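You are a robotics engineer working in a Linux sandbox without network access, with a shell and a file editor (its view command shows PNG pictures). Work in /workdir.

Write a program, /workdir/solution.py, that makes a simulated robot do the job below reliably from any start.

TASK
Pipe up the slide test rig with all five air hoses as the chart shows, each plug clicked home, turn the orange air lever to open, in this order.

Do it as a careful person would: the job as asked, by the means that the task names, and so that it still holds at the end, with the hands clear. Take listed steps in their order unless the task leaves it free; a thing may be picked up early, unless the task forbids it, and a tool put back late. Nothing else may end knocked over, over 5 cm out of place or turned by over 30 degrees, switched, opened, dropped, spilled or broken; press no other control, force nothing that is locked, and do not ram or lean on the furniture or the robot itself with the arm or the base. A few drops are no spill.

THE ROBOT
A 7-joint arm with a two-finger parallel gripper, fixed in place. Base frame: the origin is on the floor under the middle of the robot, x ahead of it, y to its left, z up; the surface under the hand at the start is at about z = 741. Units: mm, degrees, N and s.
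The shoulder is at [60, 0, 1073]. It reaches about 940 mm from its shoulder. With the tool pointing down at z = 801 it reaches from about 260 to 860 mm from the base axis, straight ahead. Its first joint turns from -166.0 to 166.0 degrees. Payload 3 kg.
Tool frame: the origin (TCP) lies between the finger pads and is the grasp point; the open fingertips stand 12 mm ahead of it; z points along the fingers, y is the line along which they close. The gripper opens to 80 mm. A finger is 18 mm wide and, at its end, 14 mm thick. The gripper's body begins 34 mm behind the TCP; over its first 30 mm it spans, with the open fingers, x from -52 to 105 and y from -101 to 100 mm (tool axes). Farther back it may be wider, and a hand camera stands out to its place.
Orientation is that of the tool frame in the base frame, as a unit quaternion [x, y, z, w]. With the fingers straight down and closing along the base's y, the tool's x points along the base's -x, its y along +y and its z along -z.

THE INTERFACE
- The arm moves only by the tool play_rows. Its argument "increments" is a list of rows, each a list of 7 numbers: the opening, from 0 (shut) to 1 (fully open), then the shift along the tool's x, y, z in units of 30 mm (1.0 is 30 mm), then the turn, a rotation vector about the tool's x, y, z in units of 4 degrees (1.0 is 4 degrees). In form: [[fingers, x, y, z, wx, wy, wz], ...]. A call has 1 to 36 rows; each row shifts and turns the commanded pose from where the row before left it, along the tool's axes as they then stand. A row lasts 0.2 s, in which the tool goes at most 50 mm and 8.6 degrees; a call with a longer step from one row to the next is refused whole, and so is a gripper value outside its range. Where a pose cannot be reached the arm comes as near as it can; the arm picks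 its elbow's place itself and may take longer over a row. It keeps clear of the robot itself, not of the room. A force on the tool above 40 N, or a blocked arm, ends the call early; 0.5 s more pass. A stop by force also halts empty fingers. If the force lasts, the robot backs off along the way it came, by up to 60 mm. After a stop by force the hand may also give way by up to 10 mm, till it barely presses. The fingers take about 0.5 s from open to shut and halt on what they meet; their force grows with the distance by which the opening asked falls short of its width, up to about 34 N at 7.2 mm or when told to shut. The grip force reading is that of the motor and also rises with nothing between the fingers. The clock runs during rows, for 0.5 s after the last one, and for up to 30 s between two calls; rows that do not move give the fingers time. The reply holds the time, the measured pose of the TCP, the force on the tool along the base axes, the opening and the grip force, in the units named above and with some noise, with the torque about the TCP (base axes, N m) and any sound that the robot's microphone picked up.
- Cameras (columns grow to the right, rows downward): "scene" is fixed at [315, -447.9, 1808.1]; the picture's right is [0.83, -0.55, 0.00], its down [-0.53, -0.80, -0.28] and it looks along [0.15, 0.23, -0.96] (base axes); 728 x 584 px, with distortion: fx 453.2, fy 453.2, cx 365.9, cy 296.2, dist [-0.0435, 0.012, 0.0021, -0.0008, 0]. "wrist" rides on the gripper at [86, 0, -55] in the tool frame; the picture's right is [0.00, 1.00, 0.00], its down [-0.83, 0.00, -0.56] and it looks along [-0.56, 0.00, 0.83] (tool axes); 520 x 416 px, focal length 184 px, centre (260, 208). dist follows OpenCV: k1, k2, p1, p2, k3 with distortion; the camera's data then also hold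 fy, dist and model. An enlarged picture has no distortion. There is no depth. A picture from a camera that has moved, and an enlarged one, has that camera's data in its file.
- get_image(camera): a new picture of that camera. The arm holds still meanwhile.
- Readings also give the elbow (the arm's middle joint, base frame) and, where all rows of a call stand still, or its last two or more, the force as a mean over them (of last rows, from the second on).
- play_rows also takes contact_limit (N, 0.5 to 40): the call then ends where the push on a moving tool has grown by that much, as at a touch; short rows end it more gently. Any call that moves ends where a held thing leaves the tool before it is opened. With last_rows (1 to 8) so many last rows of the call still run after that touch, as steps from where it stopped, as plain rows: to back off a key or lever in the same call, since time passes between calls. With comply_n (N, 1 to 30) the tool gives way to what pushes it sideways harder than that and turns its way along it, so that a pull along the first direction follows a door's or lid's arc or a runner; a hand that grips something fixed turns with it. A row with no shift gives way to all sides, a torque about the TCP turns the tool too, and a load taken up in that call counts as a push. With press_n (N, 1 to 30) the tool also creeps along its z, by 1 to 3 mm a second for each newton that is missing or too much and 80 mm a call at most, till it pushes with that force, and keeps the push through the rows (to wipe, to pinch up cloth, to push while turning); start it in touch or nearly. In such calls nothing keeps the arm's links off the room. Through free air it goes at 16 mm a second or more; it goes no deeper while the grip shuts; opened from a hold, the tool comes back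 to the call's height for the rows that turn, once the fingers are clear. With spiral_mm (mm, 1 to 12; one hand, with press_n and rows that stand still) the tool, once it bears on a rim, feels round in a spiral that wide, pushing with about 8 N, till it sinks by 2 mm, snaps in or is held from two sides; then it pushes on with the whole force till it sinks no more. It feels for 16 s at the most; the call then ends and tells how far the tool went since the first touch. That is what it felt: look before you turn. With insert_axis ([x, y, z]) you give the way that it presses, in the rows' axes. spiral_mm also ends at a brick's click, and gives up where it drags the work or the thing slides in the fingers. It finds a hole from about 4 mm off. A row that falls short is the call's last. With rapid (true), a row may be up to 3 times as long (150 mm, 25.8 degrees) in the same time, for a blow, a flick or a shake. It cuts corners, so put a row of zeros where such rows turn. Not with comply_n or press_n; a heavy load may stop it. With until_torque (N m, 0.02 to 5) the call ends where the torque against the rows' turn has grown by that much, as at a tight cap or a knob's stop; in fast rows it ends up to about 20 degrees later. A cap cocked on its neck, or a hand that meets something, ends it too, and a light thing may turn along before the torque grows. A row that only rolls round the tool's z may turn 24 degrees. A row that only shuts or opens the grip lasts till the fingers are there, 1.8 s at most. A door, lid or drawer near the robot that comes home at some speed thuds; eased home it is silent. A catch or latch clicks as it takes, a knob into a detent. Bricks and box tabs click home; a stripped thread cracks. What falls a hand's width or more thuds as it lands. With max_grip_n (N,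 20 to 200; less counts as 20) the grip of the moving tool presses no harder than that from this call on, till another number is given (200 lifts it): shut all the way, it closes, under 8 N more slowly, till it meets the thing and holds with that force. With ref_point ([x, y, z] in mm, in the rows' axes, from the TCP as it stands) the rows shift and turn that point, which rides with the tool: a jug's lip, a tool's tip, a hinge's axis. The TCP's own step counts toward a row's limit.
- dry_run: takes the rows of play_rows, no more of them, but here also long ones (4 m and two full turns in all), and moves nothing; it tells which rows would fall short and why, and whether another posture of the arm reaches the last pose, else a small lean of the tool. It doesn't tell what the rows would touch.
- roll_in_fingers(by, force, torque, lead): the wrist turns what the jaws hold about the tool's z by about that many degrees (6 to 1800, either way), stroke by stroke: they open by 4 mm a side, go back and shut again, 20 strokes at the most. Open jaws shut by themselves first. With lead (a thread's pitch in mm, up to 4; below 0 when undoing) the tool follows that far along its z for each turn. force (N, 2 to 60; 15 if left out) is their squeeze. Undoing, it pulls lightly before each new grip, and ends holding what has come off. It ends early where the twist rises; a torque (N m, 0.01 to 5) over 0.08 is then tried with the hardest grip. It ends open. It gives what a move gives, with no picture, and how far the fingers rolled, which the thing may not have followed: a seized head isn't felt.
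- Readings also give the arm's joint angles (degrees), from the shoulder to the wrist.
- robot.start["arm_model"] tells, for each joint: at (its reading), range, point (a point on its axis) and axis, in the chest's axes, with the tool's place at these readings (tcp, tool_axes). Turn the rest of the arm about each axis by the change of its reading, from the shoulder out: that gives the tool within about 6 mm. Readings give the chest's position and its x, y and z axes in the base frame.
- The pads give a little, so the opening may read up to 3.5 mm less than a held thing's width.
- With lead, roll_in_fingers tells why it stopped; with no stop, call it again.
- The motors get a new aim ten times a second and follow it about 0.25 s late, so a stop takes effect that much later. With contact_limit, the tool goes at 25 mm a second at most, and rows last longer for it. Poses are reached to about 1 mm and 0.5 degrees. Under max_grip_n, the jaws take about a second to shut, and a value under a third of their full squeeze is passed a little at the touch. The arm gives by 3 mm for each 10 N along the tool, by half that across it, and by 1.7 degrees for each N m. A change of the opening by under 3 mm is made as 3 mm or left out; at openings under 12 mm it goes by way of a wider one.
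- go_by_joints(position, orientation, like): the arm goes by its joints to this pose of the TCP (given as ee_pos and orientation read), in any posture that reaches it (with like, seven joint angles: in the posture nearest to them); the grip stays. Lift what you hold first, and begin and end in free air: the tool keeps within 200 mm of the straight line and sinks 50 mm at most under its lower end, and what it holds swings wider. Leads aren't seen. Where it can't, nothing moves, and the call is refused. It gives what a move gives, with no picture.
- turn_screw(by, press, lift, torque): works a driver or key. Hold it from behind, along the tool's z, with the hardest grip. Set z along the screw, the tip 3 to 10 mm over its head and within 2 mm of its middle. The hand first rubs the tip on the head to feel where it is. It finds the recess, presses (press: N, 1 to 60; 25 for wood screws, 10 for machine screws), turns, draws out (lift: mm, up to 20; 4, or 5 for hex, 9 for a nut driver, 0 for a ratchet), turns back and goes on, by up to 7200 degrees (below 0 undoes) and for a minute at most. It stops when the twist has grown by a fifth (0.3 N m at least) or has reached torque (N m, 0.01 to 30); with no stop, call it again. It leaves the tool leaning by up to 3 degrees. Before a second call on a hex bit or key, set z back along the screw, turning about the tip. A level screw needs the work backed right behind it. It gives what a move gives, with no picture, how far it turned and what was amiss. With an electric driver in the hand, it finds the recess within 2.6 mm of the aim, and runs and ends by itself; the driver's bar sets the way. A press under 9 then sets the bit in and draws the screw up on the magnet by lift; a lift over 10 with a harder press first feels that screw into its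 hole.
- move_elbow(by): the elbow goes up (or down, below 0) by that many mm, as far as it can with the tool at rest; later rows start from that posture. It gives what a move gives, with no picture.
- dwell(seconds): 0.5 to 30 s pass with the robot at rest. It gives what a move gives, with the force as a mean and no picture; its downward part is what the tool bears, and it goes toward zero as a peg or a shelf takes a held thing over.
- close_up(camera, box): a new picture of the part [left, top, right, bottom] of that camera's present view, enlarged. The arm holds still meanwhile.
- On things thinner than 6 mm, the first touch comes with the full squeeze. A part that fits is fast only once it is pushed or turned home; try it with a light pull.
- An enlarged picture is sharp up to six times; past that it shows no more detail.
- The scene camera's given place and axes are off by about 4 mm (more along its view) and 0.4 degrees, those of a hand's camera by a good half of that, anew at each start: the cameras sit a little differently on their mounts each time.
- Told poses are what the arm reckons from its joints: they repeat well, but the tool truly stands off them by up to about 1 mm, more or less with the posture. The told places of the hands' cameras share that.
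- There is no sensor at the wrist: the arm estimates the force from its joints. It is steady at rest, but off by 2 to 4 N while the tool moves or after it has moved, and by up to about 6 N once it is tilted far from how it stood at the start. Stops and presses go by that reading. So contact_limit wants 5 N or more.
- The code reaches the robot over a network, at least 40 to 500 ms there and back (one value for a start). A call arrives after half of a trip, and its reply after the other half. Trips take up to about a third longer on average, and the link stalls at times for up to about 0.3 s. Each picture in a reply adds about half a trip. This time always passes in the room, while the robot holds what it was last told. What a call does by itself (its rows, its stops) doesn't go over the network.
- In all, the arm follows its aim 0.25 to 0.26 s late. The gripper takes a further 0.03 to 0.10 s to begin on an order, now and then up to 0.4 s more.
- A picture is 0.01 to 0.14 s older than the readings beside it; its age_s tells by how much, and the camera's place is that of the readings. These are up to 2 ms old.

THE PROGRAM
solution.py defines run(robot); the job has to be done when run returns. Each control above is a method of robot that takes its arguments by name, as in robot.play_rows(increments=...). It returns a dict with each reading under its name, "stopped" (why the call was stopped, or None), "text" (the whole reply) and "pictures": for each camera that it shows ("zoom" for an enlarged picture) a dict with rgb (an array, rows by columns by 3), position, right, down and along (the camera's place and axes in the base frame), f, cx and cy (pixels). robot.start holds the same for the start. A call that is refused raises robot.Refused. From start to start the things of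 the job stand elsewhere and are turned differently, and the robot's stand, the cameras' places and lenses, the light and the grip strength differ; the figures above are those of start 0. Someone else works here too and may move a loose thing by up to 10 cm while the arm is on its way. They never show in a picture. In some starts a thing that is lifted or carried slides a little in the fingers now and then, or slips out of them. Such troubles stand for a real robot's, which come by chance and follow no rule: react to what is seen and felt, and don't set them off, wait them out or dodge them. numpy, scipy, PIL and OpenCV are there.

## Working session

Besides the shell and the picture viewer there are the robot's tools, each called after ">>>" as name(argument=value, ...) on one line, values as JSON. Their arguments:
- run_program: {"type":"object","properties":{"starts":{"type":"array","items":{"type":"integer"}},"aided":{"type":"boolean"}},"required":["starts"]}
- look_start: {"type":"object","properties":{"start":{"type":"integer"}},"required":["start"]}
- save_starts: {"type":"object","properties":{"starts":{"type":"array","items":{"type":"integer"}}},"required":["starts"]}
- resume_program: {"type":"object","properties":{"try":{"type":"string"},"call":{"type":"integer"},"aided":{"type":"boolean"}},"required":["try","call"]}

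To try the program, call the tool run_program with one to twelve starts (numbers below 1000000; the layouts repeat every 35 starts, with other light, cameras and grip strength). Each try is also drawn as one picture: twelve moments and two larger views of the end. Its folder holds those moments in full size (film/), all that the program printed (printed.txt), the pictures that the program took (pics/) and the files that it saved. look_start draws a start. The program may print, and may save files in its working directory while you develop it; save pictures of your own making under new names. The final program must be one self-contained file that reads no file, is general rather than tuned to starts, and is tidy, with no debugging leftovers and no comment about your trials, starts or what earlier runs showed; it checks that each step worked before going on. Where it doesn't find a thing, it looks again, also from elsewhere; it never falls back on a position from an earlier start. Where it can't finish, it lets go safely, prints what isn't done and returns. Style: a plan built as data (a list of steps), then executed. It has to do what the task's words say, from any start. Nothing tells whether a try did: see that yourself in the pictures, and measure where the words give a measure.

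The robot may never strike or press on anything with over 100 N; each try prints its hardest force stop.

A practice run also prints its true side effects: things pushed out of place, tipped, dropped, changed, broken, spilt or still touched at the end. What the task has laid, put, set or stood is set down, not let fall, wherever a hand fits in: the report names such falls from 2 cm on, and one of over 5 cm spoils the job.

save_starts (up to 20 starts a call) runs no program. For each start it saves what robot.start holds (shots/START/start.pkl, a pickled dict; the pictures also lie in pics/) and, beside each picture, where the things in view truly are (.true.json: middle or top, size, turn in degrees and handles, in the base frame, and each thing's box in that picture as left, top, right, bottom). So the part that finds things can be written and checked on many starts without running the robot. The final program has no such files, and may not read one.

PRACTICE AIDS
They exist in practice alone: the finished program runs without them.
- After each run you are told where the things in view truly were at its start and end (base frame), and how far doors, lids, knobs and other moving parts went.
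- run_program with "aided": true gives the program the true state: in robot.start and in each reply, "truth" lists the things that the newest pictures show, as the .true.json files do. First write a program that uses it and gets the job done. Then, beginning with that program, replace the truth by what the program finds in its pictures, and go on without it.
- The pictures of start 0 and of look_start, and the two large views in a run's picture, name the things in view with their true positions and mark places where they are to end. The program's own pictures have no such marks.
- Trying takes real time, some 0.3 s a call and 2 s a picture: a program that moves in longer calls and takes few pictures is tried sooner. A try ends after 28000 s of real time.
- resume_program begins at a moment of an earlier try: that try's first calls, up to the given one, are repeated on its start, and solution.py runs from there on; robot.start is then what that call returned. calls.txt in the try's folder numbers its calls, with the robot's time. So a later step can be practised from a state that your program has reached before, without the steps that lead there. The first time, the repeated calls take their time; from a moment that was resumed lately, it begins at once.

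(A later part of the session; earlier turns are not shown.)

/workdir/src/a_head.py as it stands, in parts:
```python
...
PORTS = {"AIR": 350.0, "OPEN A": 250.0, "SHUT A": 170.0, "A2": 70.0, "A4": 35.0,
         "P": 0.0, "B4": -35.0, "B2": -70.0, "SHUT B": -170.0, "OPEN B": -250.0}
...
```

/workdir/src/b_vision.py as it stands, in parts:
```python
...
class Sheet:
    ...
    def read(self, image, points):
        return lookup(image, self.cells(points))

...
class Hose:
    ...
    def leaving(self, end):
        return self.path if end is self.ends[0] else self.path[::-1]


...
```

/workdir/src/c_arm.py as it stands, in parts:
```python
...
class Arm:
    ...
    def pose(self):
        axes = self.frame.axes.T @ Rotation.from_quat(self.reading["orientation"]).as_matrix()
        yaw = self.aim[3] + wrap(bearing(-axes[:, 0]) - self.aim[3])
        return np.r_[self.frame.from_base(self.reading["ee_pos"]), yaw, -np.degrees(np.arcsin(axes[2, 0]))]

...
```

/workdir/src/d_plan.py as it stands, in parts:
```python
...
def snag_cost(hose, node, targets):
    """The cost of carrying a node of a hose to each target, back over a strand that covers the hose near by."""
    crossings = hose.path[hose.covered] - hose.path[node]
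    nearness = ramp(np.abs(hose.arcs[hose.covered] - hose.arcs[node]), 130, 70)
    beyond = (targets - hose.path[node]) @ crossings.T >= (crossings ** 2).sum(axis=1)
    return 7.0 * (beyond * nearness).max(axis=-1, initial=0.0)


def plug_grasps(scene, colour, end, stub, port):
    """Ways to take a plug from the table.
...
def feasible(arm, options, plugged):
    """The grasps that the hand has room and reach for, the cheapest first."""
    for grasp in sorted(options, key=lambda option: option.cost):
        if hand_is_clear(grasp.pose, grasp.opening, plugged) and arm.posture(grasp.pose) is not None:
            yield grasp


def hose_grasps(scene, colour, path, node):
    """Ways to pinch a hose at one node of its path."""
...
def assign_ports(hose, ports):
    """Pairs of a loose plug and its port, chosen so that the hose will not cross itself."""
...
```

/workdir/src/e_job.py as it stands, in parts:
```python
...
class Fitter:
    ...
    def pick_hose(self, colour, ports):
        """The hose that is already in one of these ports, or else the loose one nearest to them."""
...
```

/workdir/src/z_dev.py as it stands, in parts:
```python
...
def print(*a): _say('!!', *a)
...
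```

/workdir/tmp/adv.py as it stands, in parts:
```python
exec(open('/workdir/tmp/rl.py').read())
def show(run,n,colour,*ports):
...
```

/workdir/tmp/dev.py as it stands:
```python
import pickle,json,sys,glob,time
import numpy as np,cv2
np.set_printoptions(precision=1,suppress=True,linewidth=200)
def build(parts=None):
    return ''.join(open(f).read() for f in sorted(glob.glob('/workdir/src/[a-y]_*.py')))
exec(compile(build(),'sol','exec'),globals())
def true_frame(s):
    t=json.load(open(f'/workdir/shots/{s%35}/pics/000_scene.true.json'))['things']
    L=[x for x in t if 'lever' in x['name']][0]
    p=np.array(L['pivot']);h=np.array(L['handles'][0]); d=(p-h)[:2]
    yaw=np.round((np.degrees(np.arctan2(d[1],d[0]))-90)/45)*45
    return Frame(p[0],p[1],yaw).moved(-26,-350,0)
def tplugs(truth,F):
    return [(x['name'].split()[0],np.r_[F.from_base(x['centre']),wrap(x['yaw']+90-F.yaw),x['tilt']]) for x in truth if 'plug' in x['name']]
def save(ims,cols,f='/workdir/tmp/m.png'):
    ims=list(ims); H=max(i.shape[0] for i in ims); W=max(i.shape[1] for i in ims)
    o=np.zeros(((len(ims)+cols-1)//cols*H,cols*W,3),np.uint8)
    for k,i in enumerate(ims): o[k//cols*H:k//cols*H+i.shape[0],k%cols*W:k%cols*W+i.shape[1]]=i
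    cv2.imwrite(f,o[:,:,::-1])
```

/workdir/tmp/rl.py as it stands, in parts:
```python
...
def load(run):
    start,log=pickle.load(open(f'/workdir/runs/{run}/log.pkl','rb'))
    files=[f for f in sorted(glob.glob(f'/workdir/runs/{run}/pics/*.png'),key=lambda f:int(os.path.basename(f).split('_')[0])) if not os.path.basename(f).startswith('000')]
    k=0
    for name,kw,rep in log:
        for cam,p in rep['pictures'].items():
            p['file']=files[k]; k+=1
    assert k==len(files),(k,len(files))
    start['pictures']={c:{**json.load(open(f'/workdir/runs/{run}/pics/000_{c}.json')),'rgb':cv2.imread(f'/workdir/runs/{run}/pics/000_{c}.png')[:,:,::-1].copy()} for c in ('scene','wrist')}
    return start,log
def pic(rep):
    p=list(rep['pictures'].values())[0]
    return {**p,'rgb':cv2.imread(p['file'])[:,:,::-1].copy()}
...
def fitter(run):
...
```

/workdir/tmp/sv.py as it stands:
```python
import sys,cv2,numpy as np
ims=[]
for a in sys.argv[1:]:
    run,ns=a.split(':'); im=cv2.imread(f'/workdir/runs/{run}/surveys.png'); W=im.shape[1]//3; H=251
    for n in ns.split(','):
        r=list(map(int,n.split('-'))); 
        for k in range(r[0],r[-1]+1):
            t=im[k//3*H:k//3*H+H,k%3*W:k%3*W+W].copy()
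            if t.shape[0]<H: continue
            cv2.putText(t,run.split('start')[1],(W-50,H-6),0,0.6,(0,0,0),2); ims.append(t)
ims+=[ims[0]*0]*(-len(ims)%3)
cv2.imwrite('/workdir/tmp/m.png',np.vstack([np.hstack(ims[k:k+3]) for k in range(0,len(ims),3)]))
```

View /workdir/tmp/m.png

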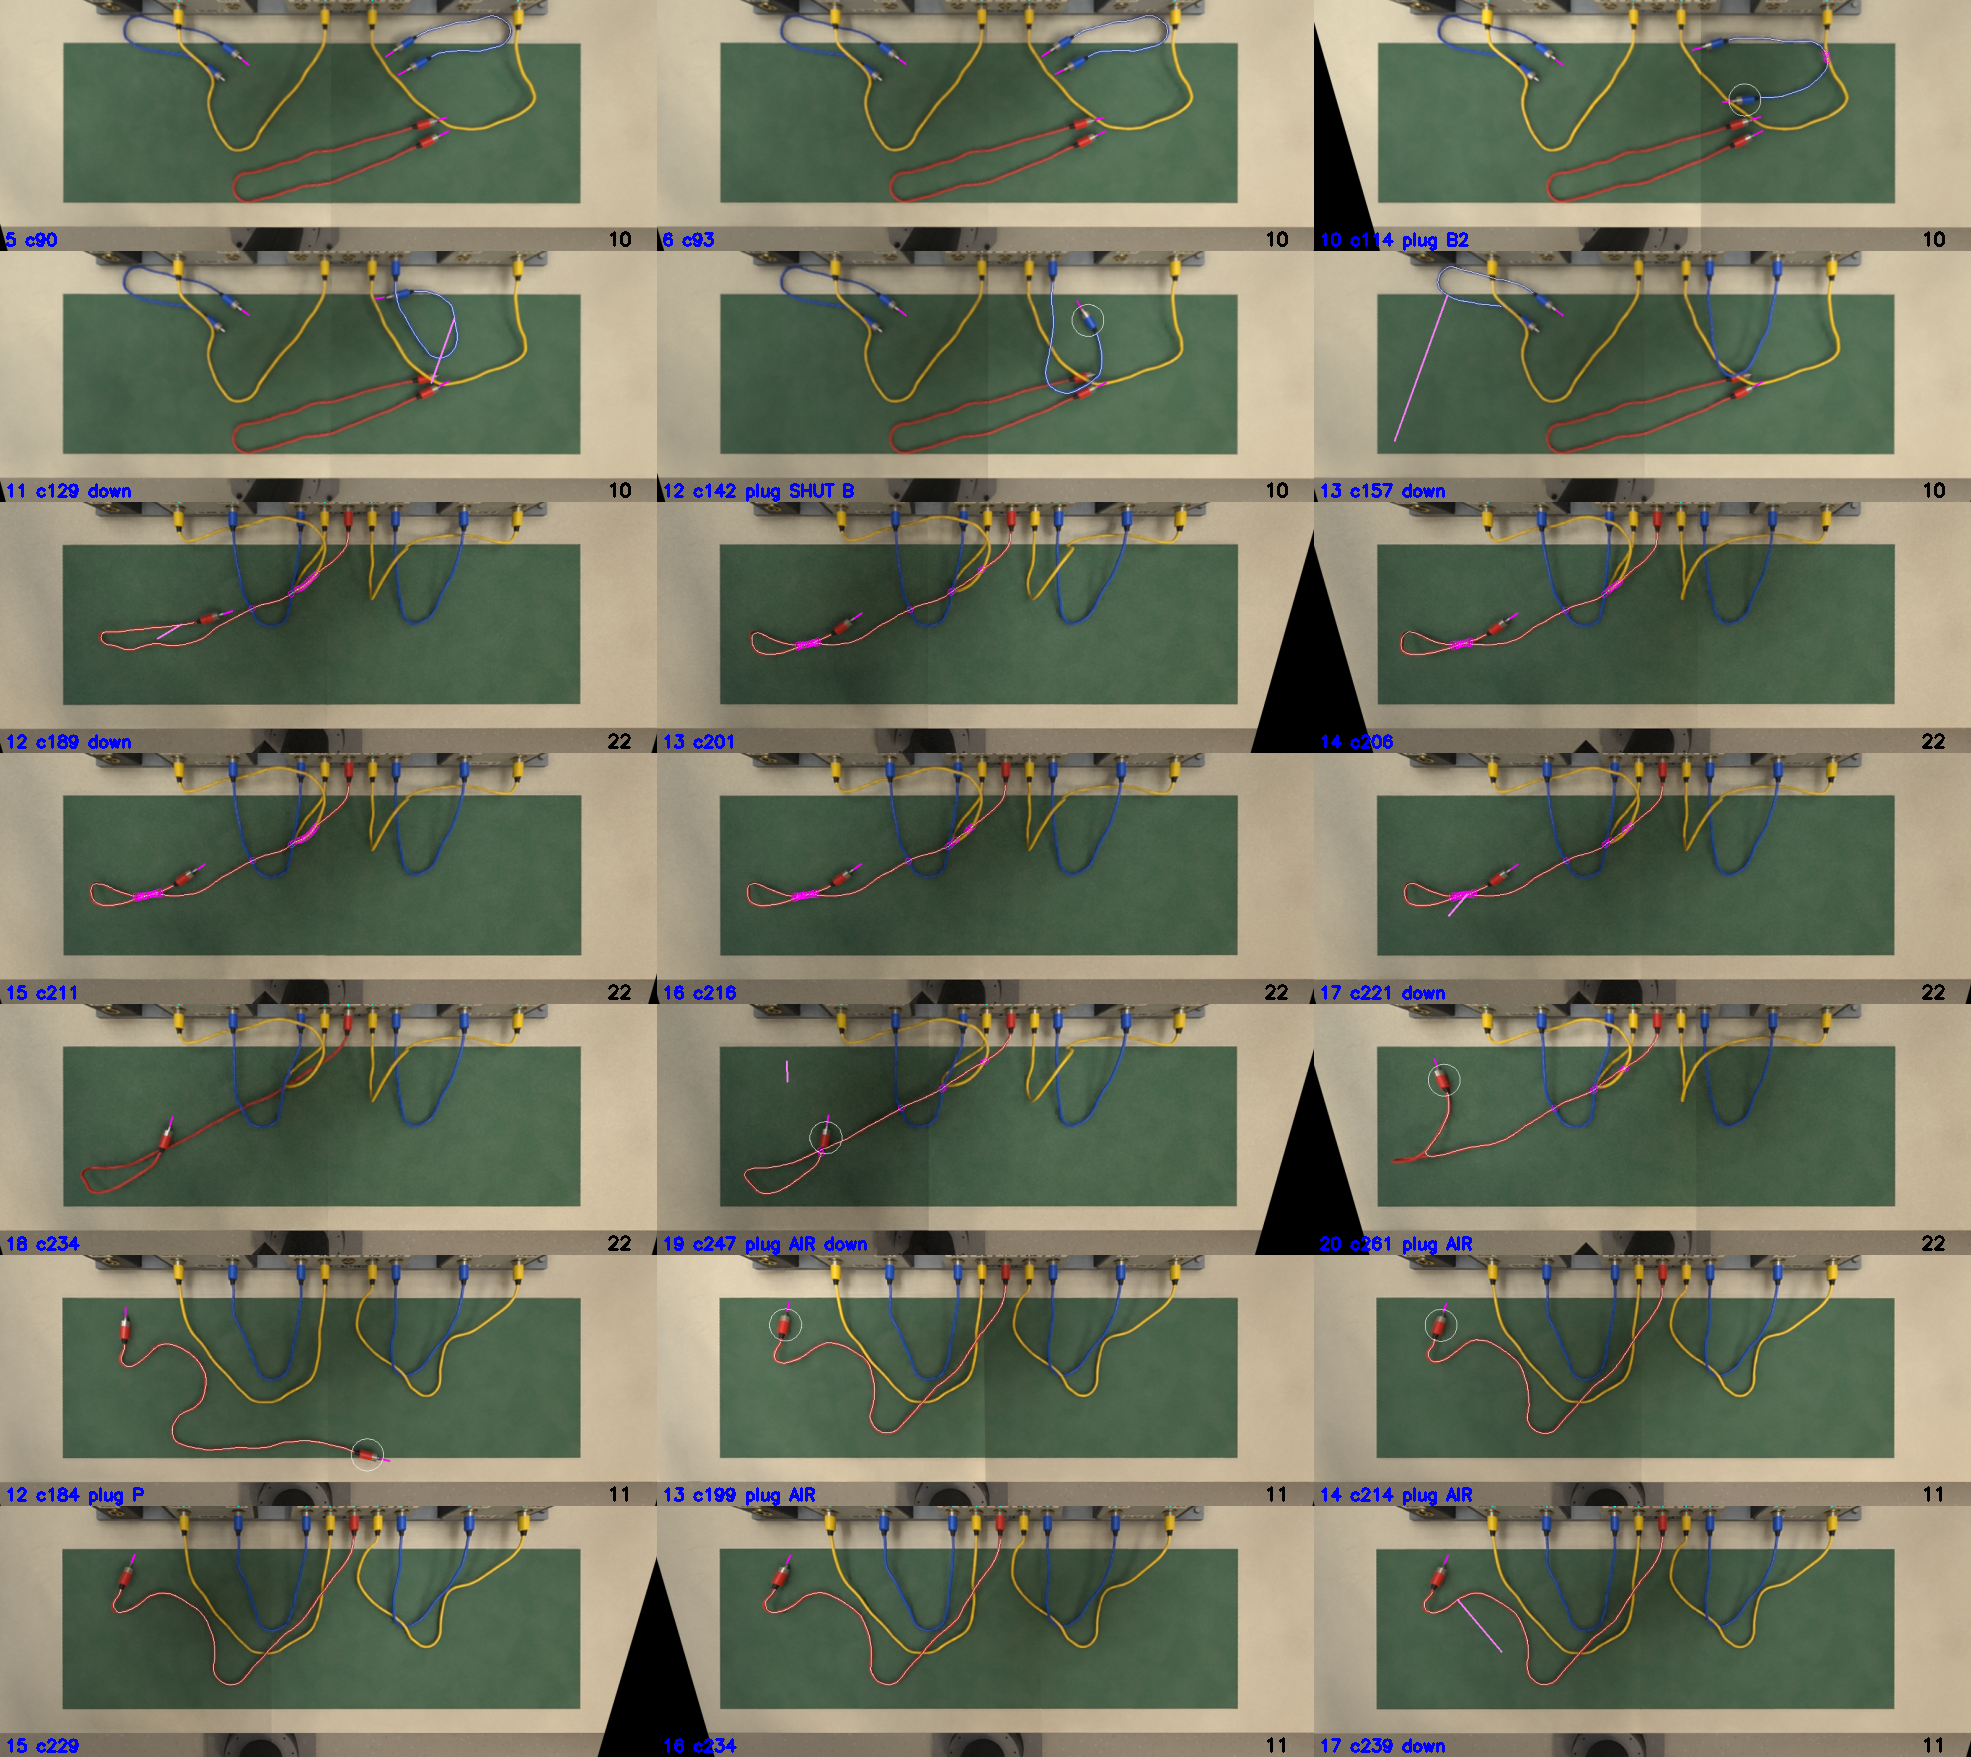

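```bash
cd /workdir; cat > tmp/pc.py <<'E'
exec(open('/workdir/tmp/rl.py').read())
# usage: run:call,call ... shows the newest picture at or before each call
ims=[]
for a in sys.argv[1:]:
    run,ns=a.split(':'); start,log=load(run)
    for n in ns.split(','):
        k=int(n)-1
        while not log[k][2]['pictures']: k-=1
        im=cv2.resize(pic(log[k][2])['rgb'],(455,364),interpolation=cv2.INTER_AREA); cv2.putText(im,f'{run.split("start")[1]} c{k+1}',(5,20),0,0.6,(255,0,255),2); ims.append(im)
save(ims,4)
E
python3 tmp/pc.py 016_start11:201,207,216,222,231,236 016_start22:203,208; for s in 6 1 22; do grep -B3 "LAY READY" runs/016_start$s/log.txt | cut -c1-140; done
```

```text
[137s c77] PLUG blue B2 [ -97.7 -161.3   86.6] cost 3.0 [ -97.9 -163.9  757.1   34.6   12. ] False
[149s c83]   took cost 3.0 [ -98.7 -163.9  757.1   34.7   12. ] open 52 dz -0.2 w 11.6 j [-73.  43.  29. 118. -19.  23. -68.]
[152s c85]   sight [ 16.3   0.1 -10.9   1.1   4.3] tilt 12 bore [ 0.3 -1. ] w 11.6
[152s c85]   LAY READY
--
[303s c170] PLUG blue SHUT A [-65.2 365.7  61.6] cost 2.0 [-66.9 362.6 757.1  19.6  12. ] False
[316s c176]   took cost 1.3 [-66.8 364.3 757.1  31.   12. ] open 33 dz -0.2 w 12.0 j [ -0.  32.  10. 137. -39.   0.  16.]
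[319s c178]   sight [ 1.4 -0.2 -9.9  0.5  1. ] tilt 12 bore [ 0.  -0.7] w 12.0
[319s c178]   LAY READY
--
[356s c200] survey 14 b:B2(-12),SHUT B(-12),A2(-13),SHUT A(-12) y:B4(-13),OPEN B(-13),A4(-13),OPEN A(-12) r:(-244 -4 -70),(-285 -19 -70)
[356s c200] PLUG red AIR [-243.7   -3.7  -69.6] cost 1.5 [-246.2    2.8  756.2  -69.6    5. ] False
[368s c206]   took cost 1.5 [-247.4    1.4  756.2  -69.     5. ] open 21 dz -0.0 w 11.8 j [-25.  20. -12. 160. -20.  -5.  52.]
[368s c206]   LAY READY
[235s c146] PLUG blue B2 [ -74.7 -126.1   75.5] cost 2.0 [ -75.6 -129.4  757.1   33.5   12. ] False
[245s c152]   took cost 2.0 [ -75.2 -130.3  757.1   33.5   12. ] open 42 dz 0.2 w 11.6 j [-48.  40.   8. 112.  16.  26. -90.]
[248s c154]   sight [ 16.1   0.2 -10.1   0.6   2.7] tilt 12 bore [-0.5 -0.1] w 11.6
[248s c154]   LAY READY
--
[366s c234] PLUG red AIR [-216.3 -155.1  -88.5] cost 2.0 [-216.4 -151.6  757.9  -46.5   20. ] False
[376s c240]   took cost 1.7 [-216.6 -149.1  757.9  -58.5   20. ] open 33 dz 1.3 w 11.4 j [-42.  34. -12. 138. -19. -12.  28.]
[381s c242]   sight [ 20.5  -0.4 -11.8  -1.8   5.7] tilt 20 bore [-0.   0.2] w 11.4
[381s c242]   LAY READY
[222s c148] PLUG red P [-186.2   12.2  -81.1] cost 0.3 [-187.3   19.1  756.2  -81.1    5. ] False
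[231s c154]   took cost 0.3 [-188.    17.9  756.2  -81.7    5. ] open 21 dz 0.4 w 11.5 j [ 42.  24.  -5. 148. -19.   8.  93.]
[235s c156]   sight [ 16.8   0.7 -12.5  -0.1  25.7] tilt 5 bore [-0.1  0.1] w 11.3
[235s c156]   LAY READY
--
[380s c247] PLUG red AIR [-191.1  286.9   -8.2] cost 1.8 [-192.6  287.1  757.9   21.8   20. ] False
[389s c253]   took cost 1.5 [-192.3  286.8  757.9   20.5   20. ] open 33 dz 0.9 w 11.8 j [ 93.  33. -26. 146. -34. -20.  42.]
[392s c255]   sight [ 1.7  0.6 -9.8 -0.8 -3.2] tilt 20 bore [-0.1 -0. ] w 11.8
[392s c255]   LAY READY
```

View /workdir/tmp/m.png

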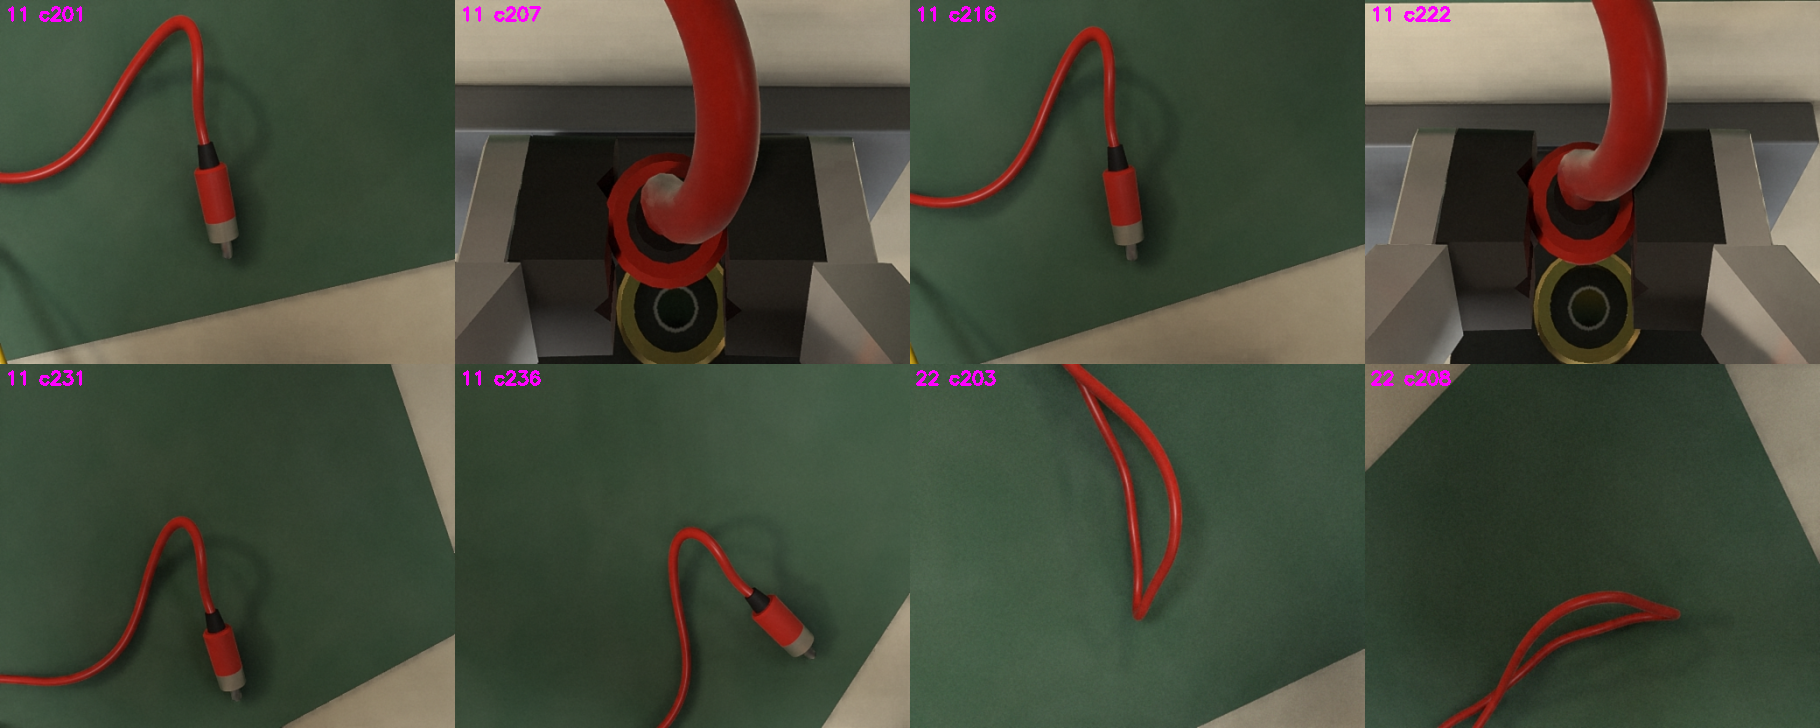

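```bash
cd /workdir; grep -A2 -B1 "40 N" runs/016_start24/log.txt | cut -c1-150; cat > tmp/d1.py <<'E'
exec(open('/workdir/tmp/rl.py').read())
def why(run,n,colour,*ports):
    f,at,log=fitter(run); at(n); h=f.pick_hose(colour,ports)
    for e,p in assign_ports(h,ports):
        g=plug_grasps(f.scene,colour,e,h.leaving(e)[:10],p); b=next(feasible(f.arm,g,f.plugged),None); c=min(g,key=lambda x:x.cost)
        print(run,n,p,e.pose[[0,1,3]],'best',round(c.cost,1),c.pose,'feasible',b and (round(b.cost,1),b.pose),'snag',snag_cost(h,h.node(e),np.array([-110,PORTS[p]])))
    return f,h
why('016_start24',12,'blue','B2','SHUT B')
why('016_start24',3,'yellow','A4','OPEN A')
why('016_start24',0,'yellow','B4','OPEN B')
why('016_start22',12,'red','P','AIR')
f,h=why('016_start10',5,'blue','B2','SHUT B')
for node in range(3,len(h.path)-3,6):
    g=next(feasible(f.arm,hose_grasps(f.scene,'blue',h.path,node),f.plugged),None); print(node,h.path[node],g and (round(g.cost,1),g.pose))
E
python3 tmp/d1.py; python3 tmp/sv.py 016_start1:2-12 016_start6:8-14
```

```text
[152s c90] TUG yellow
[164s c96]     play_rows stopped in row 1: the force on the tool passed its limit at 40 N (the  [] F [-0.1, 0.1, 1.3]
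[165s c98]   took cost 0.1 [-104.5   84.6  753.9  -41.2    0. ] open 17 dz 2.0 w 3.2 j [ 39.  31.  -3. 131.   4.  18.  29.]
[165s c98]   set down [-146.8  104.   760.2  -14.2    0. ]
--
[173s c104] TUG yellow
[185s c110]     play_rows stopped in row 1: the force on the tool passed its limit at 40 N (the  [] F [0.9, 1.8, 4.2]
[187s c112]   took cost 0.0 [-130.5  227.2  753.9   31.5    0. ] open 17 dz 1.5 w 2.7 j [ 43.  29.   7. 136. -14.  15. -15.]
[187s c112]   set down [-255.5  444.7  760.2   37.5    0. ]
016_start24 12 SHUT B [ -80.7 -241.5   -6.4] best 10.8 [ -84.7 -241.   757.1   -6.4   12. ] feasible (np.float32(10.8), array([ -84.7, -241. ,  757.1,   -6.4,   12. ])) snag 0.0
016_start24 3 OPEN A [-76.6  37.1 -89.9] best 0.0 [-76.6  44.1 757.1 -89.9  12. ] feasible (np.float32(3.0), array([-76.6,  39.8, 757.1, -37.9,  12. ])) snag 0.0
016_start24 3 A4 [-119.9   36.3  -90.3] best 0.0 [-119.8   43.3  757.1  -90.3   12. ] feasible (np.float32(0.0), array([-119.8,   43.3,  757.1,  -90.3,   12. ])) snag 0.0
016_start24 0 OPEN B [-167.8   10.1   70. ] best 6.9 [-170.8    1.9  757.1   85.    12. ] feasible (np.float32(6.9), array([-170.8,    1.9,  757.1,   85. ,   12. ])) snag 0.0
016_start24 0 B4 [-208.9   25.4   70.3] best 12.4 [-211.2   18.8  757.1   70.3   12. ] feasible (np.float32(12.4), array([-211.2,   18.8,  757.1,   70.3,   12. ])) snag 0.0
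016_start22 12 AIR [-162.3  217.8  -72.9] best 12.2 [-164.   223.3  757.9 -124.9   20. ] feasible (np.float32(14.2), array([-164.9,  226.2,  756.2,  -87.9,    5. ])) snag 0.0
016_start10 5 SHUT B [-48.2 -92.1 123.2] best 0.0 [-44.3 -98.  757.1 123.2  12. ] feasible None snag 0.0
016_start10 5 B2 [ -80.  -113.7  118.1] best 0.0 [ -76.7 -119.9  757.1  118.1   12. ] feasible None snag 0.0
3 [ -28.5 -123.9] None
9 [ -20.3 -146.4] None
15 [ -13.8 -169.5] None
21 [ -10.4 -193.2] None
27 [  -5.3 -216.4] None
33 [  -1.5 -239.9] None
39 [ -14.5 -259.7] None
45 [ -36.9 -260.8] None
51 [ -50.1 -241.8] None
57 [ -57.4 -218.9] None
63 [ -57.5 -195. ] None
69 [ -58.5 -171.1] None
75 [ -62.4 -147.6] None
```

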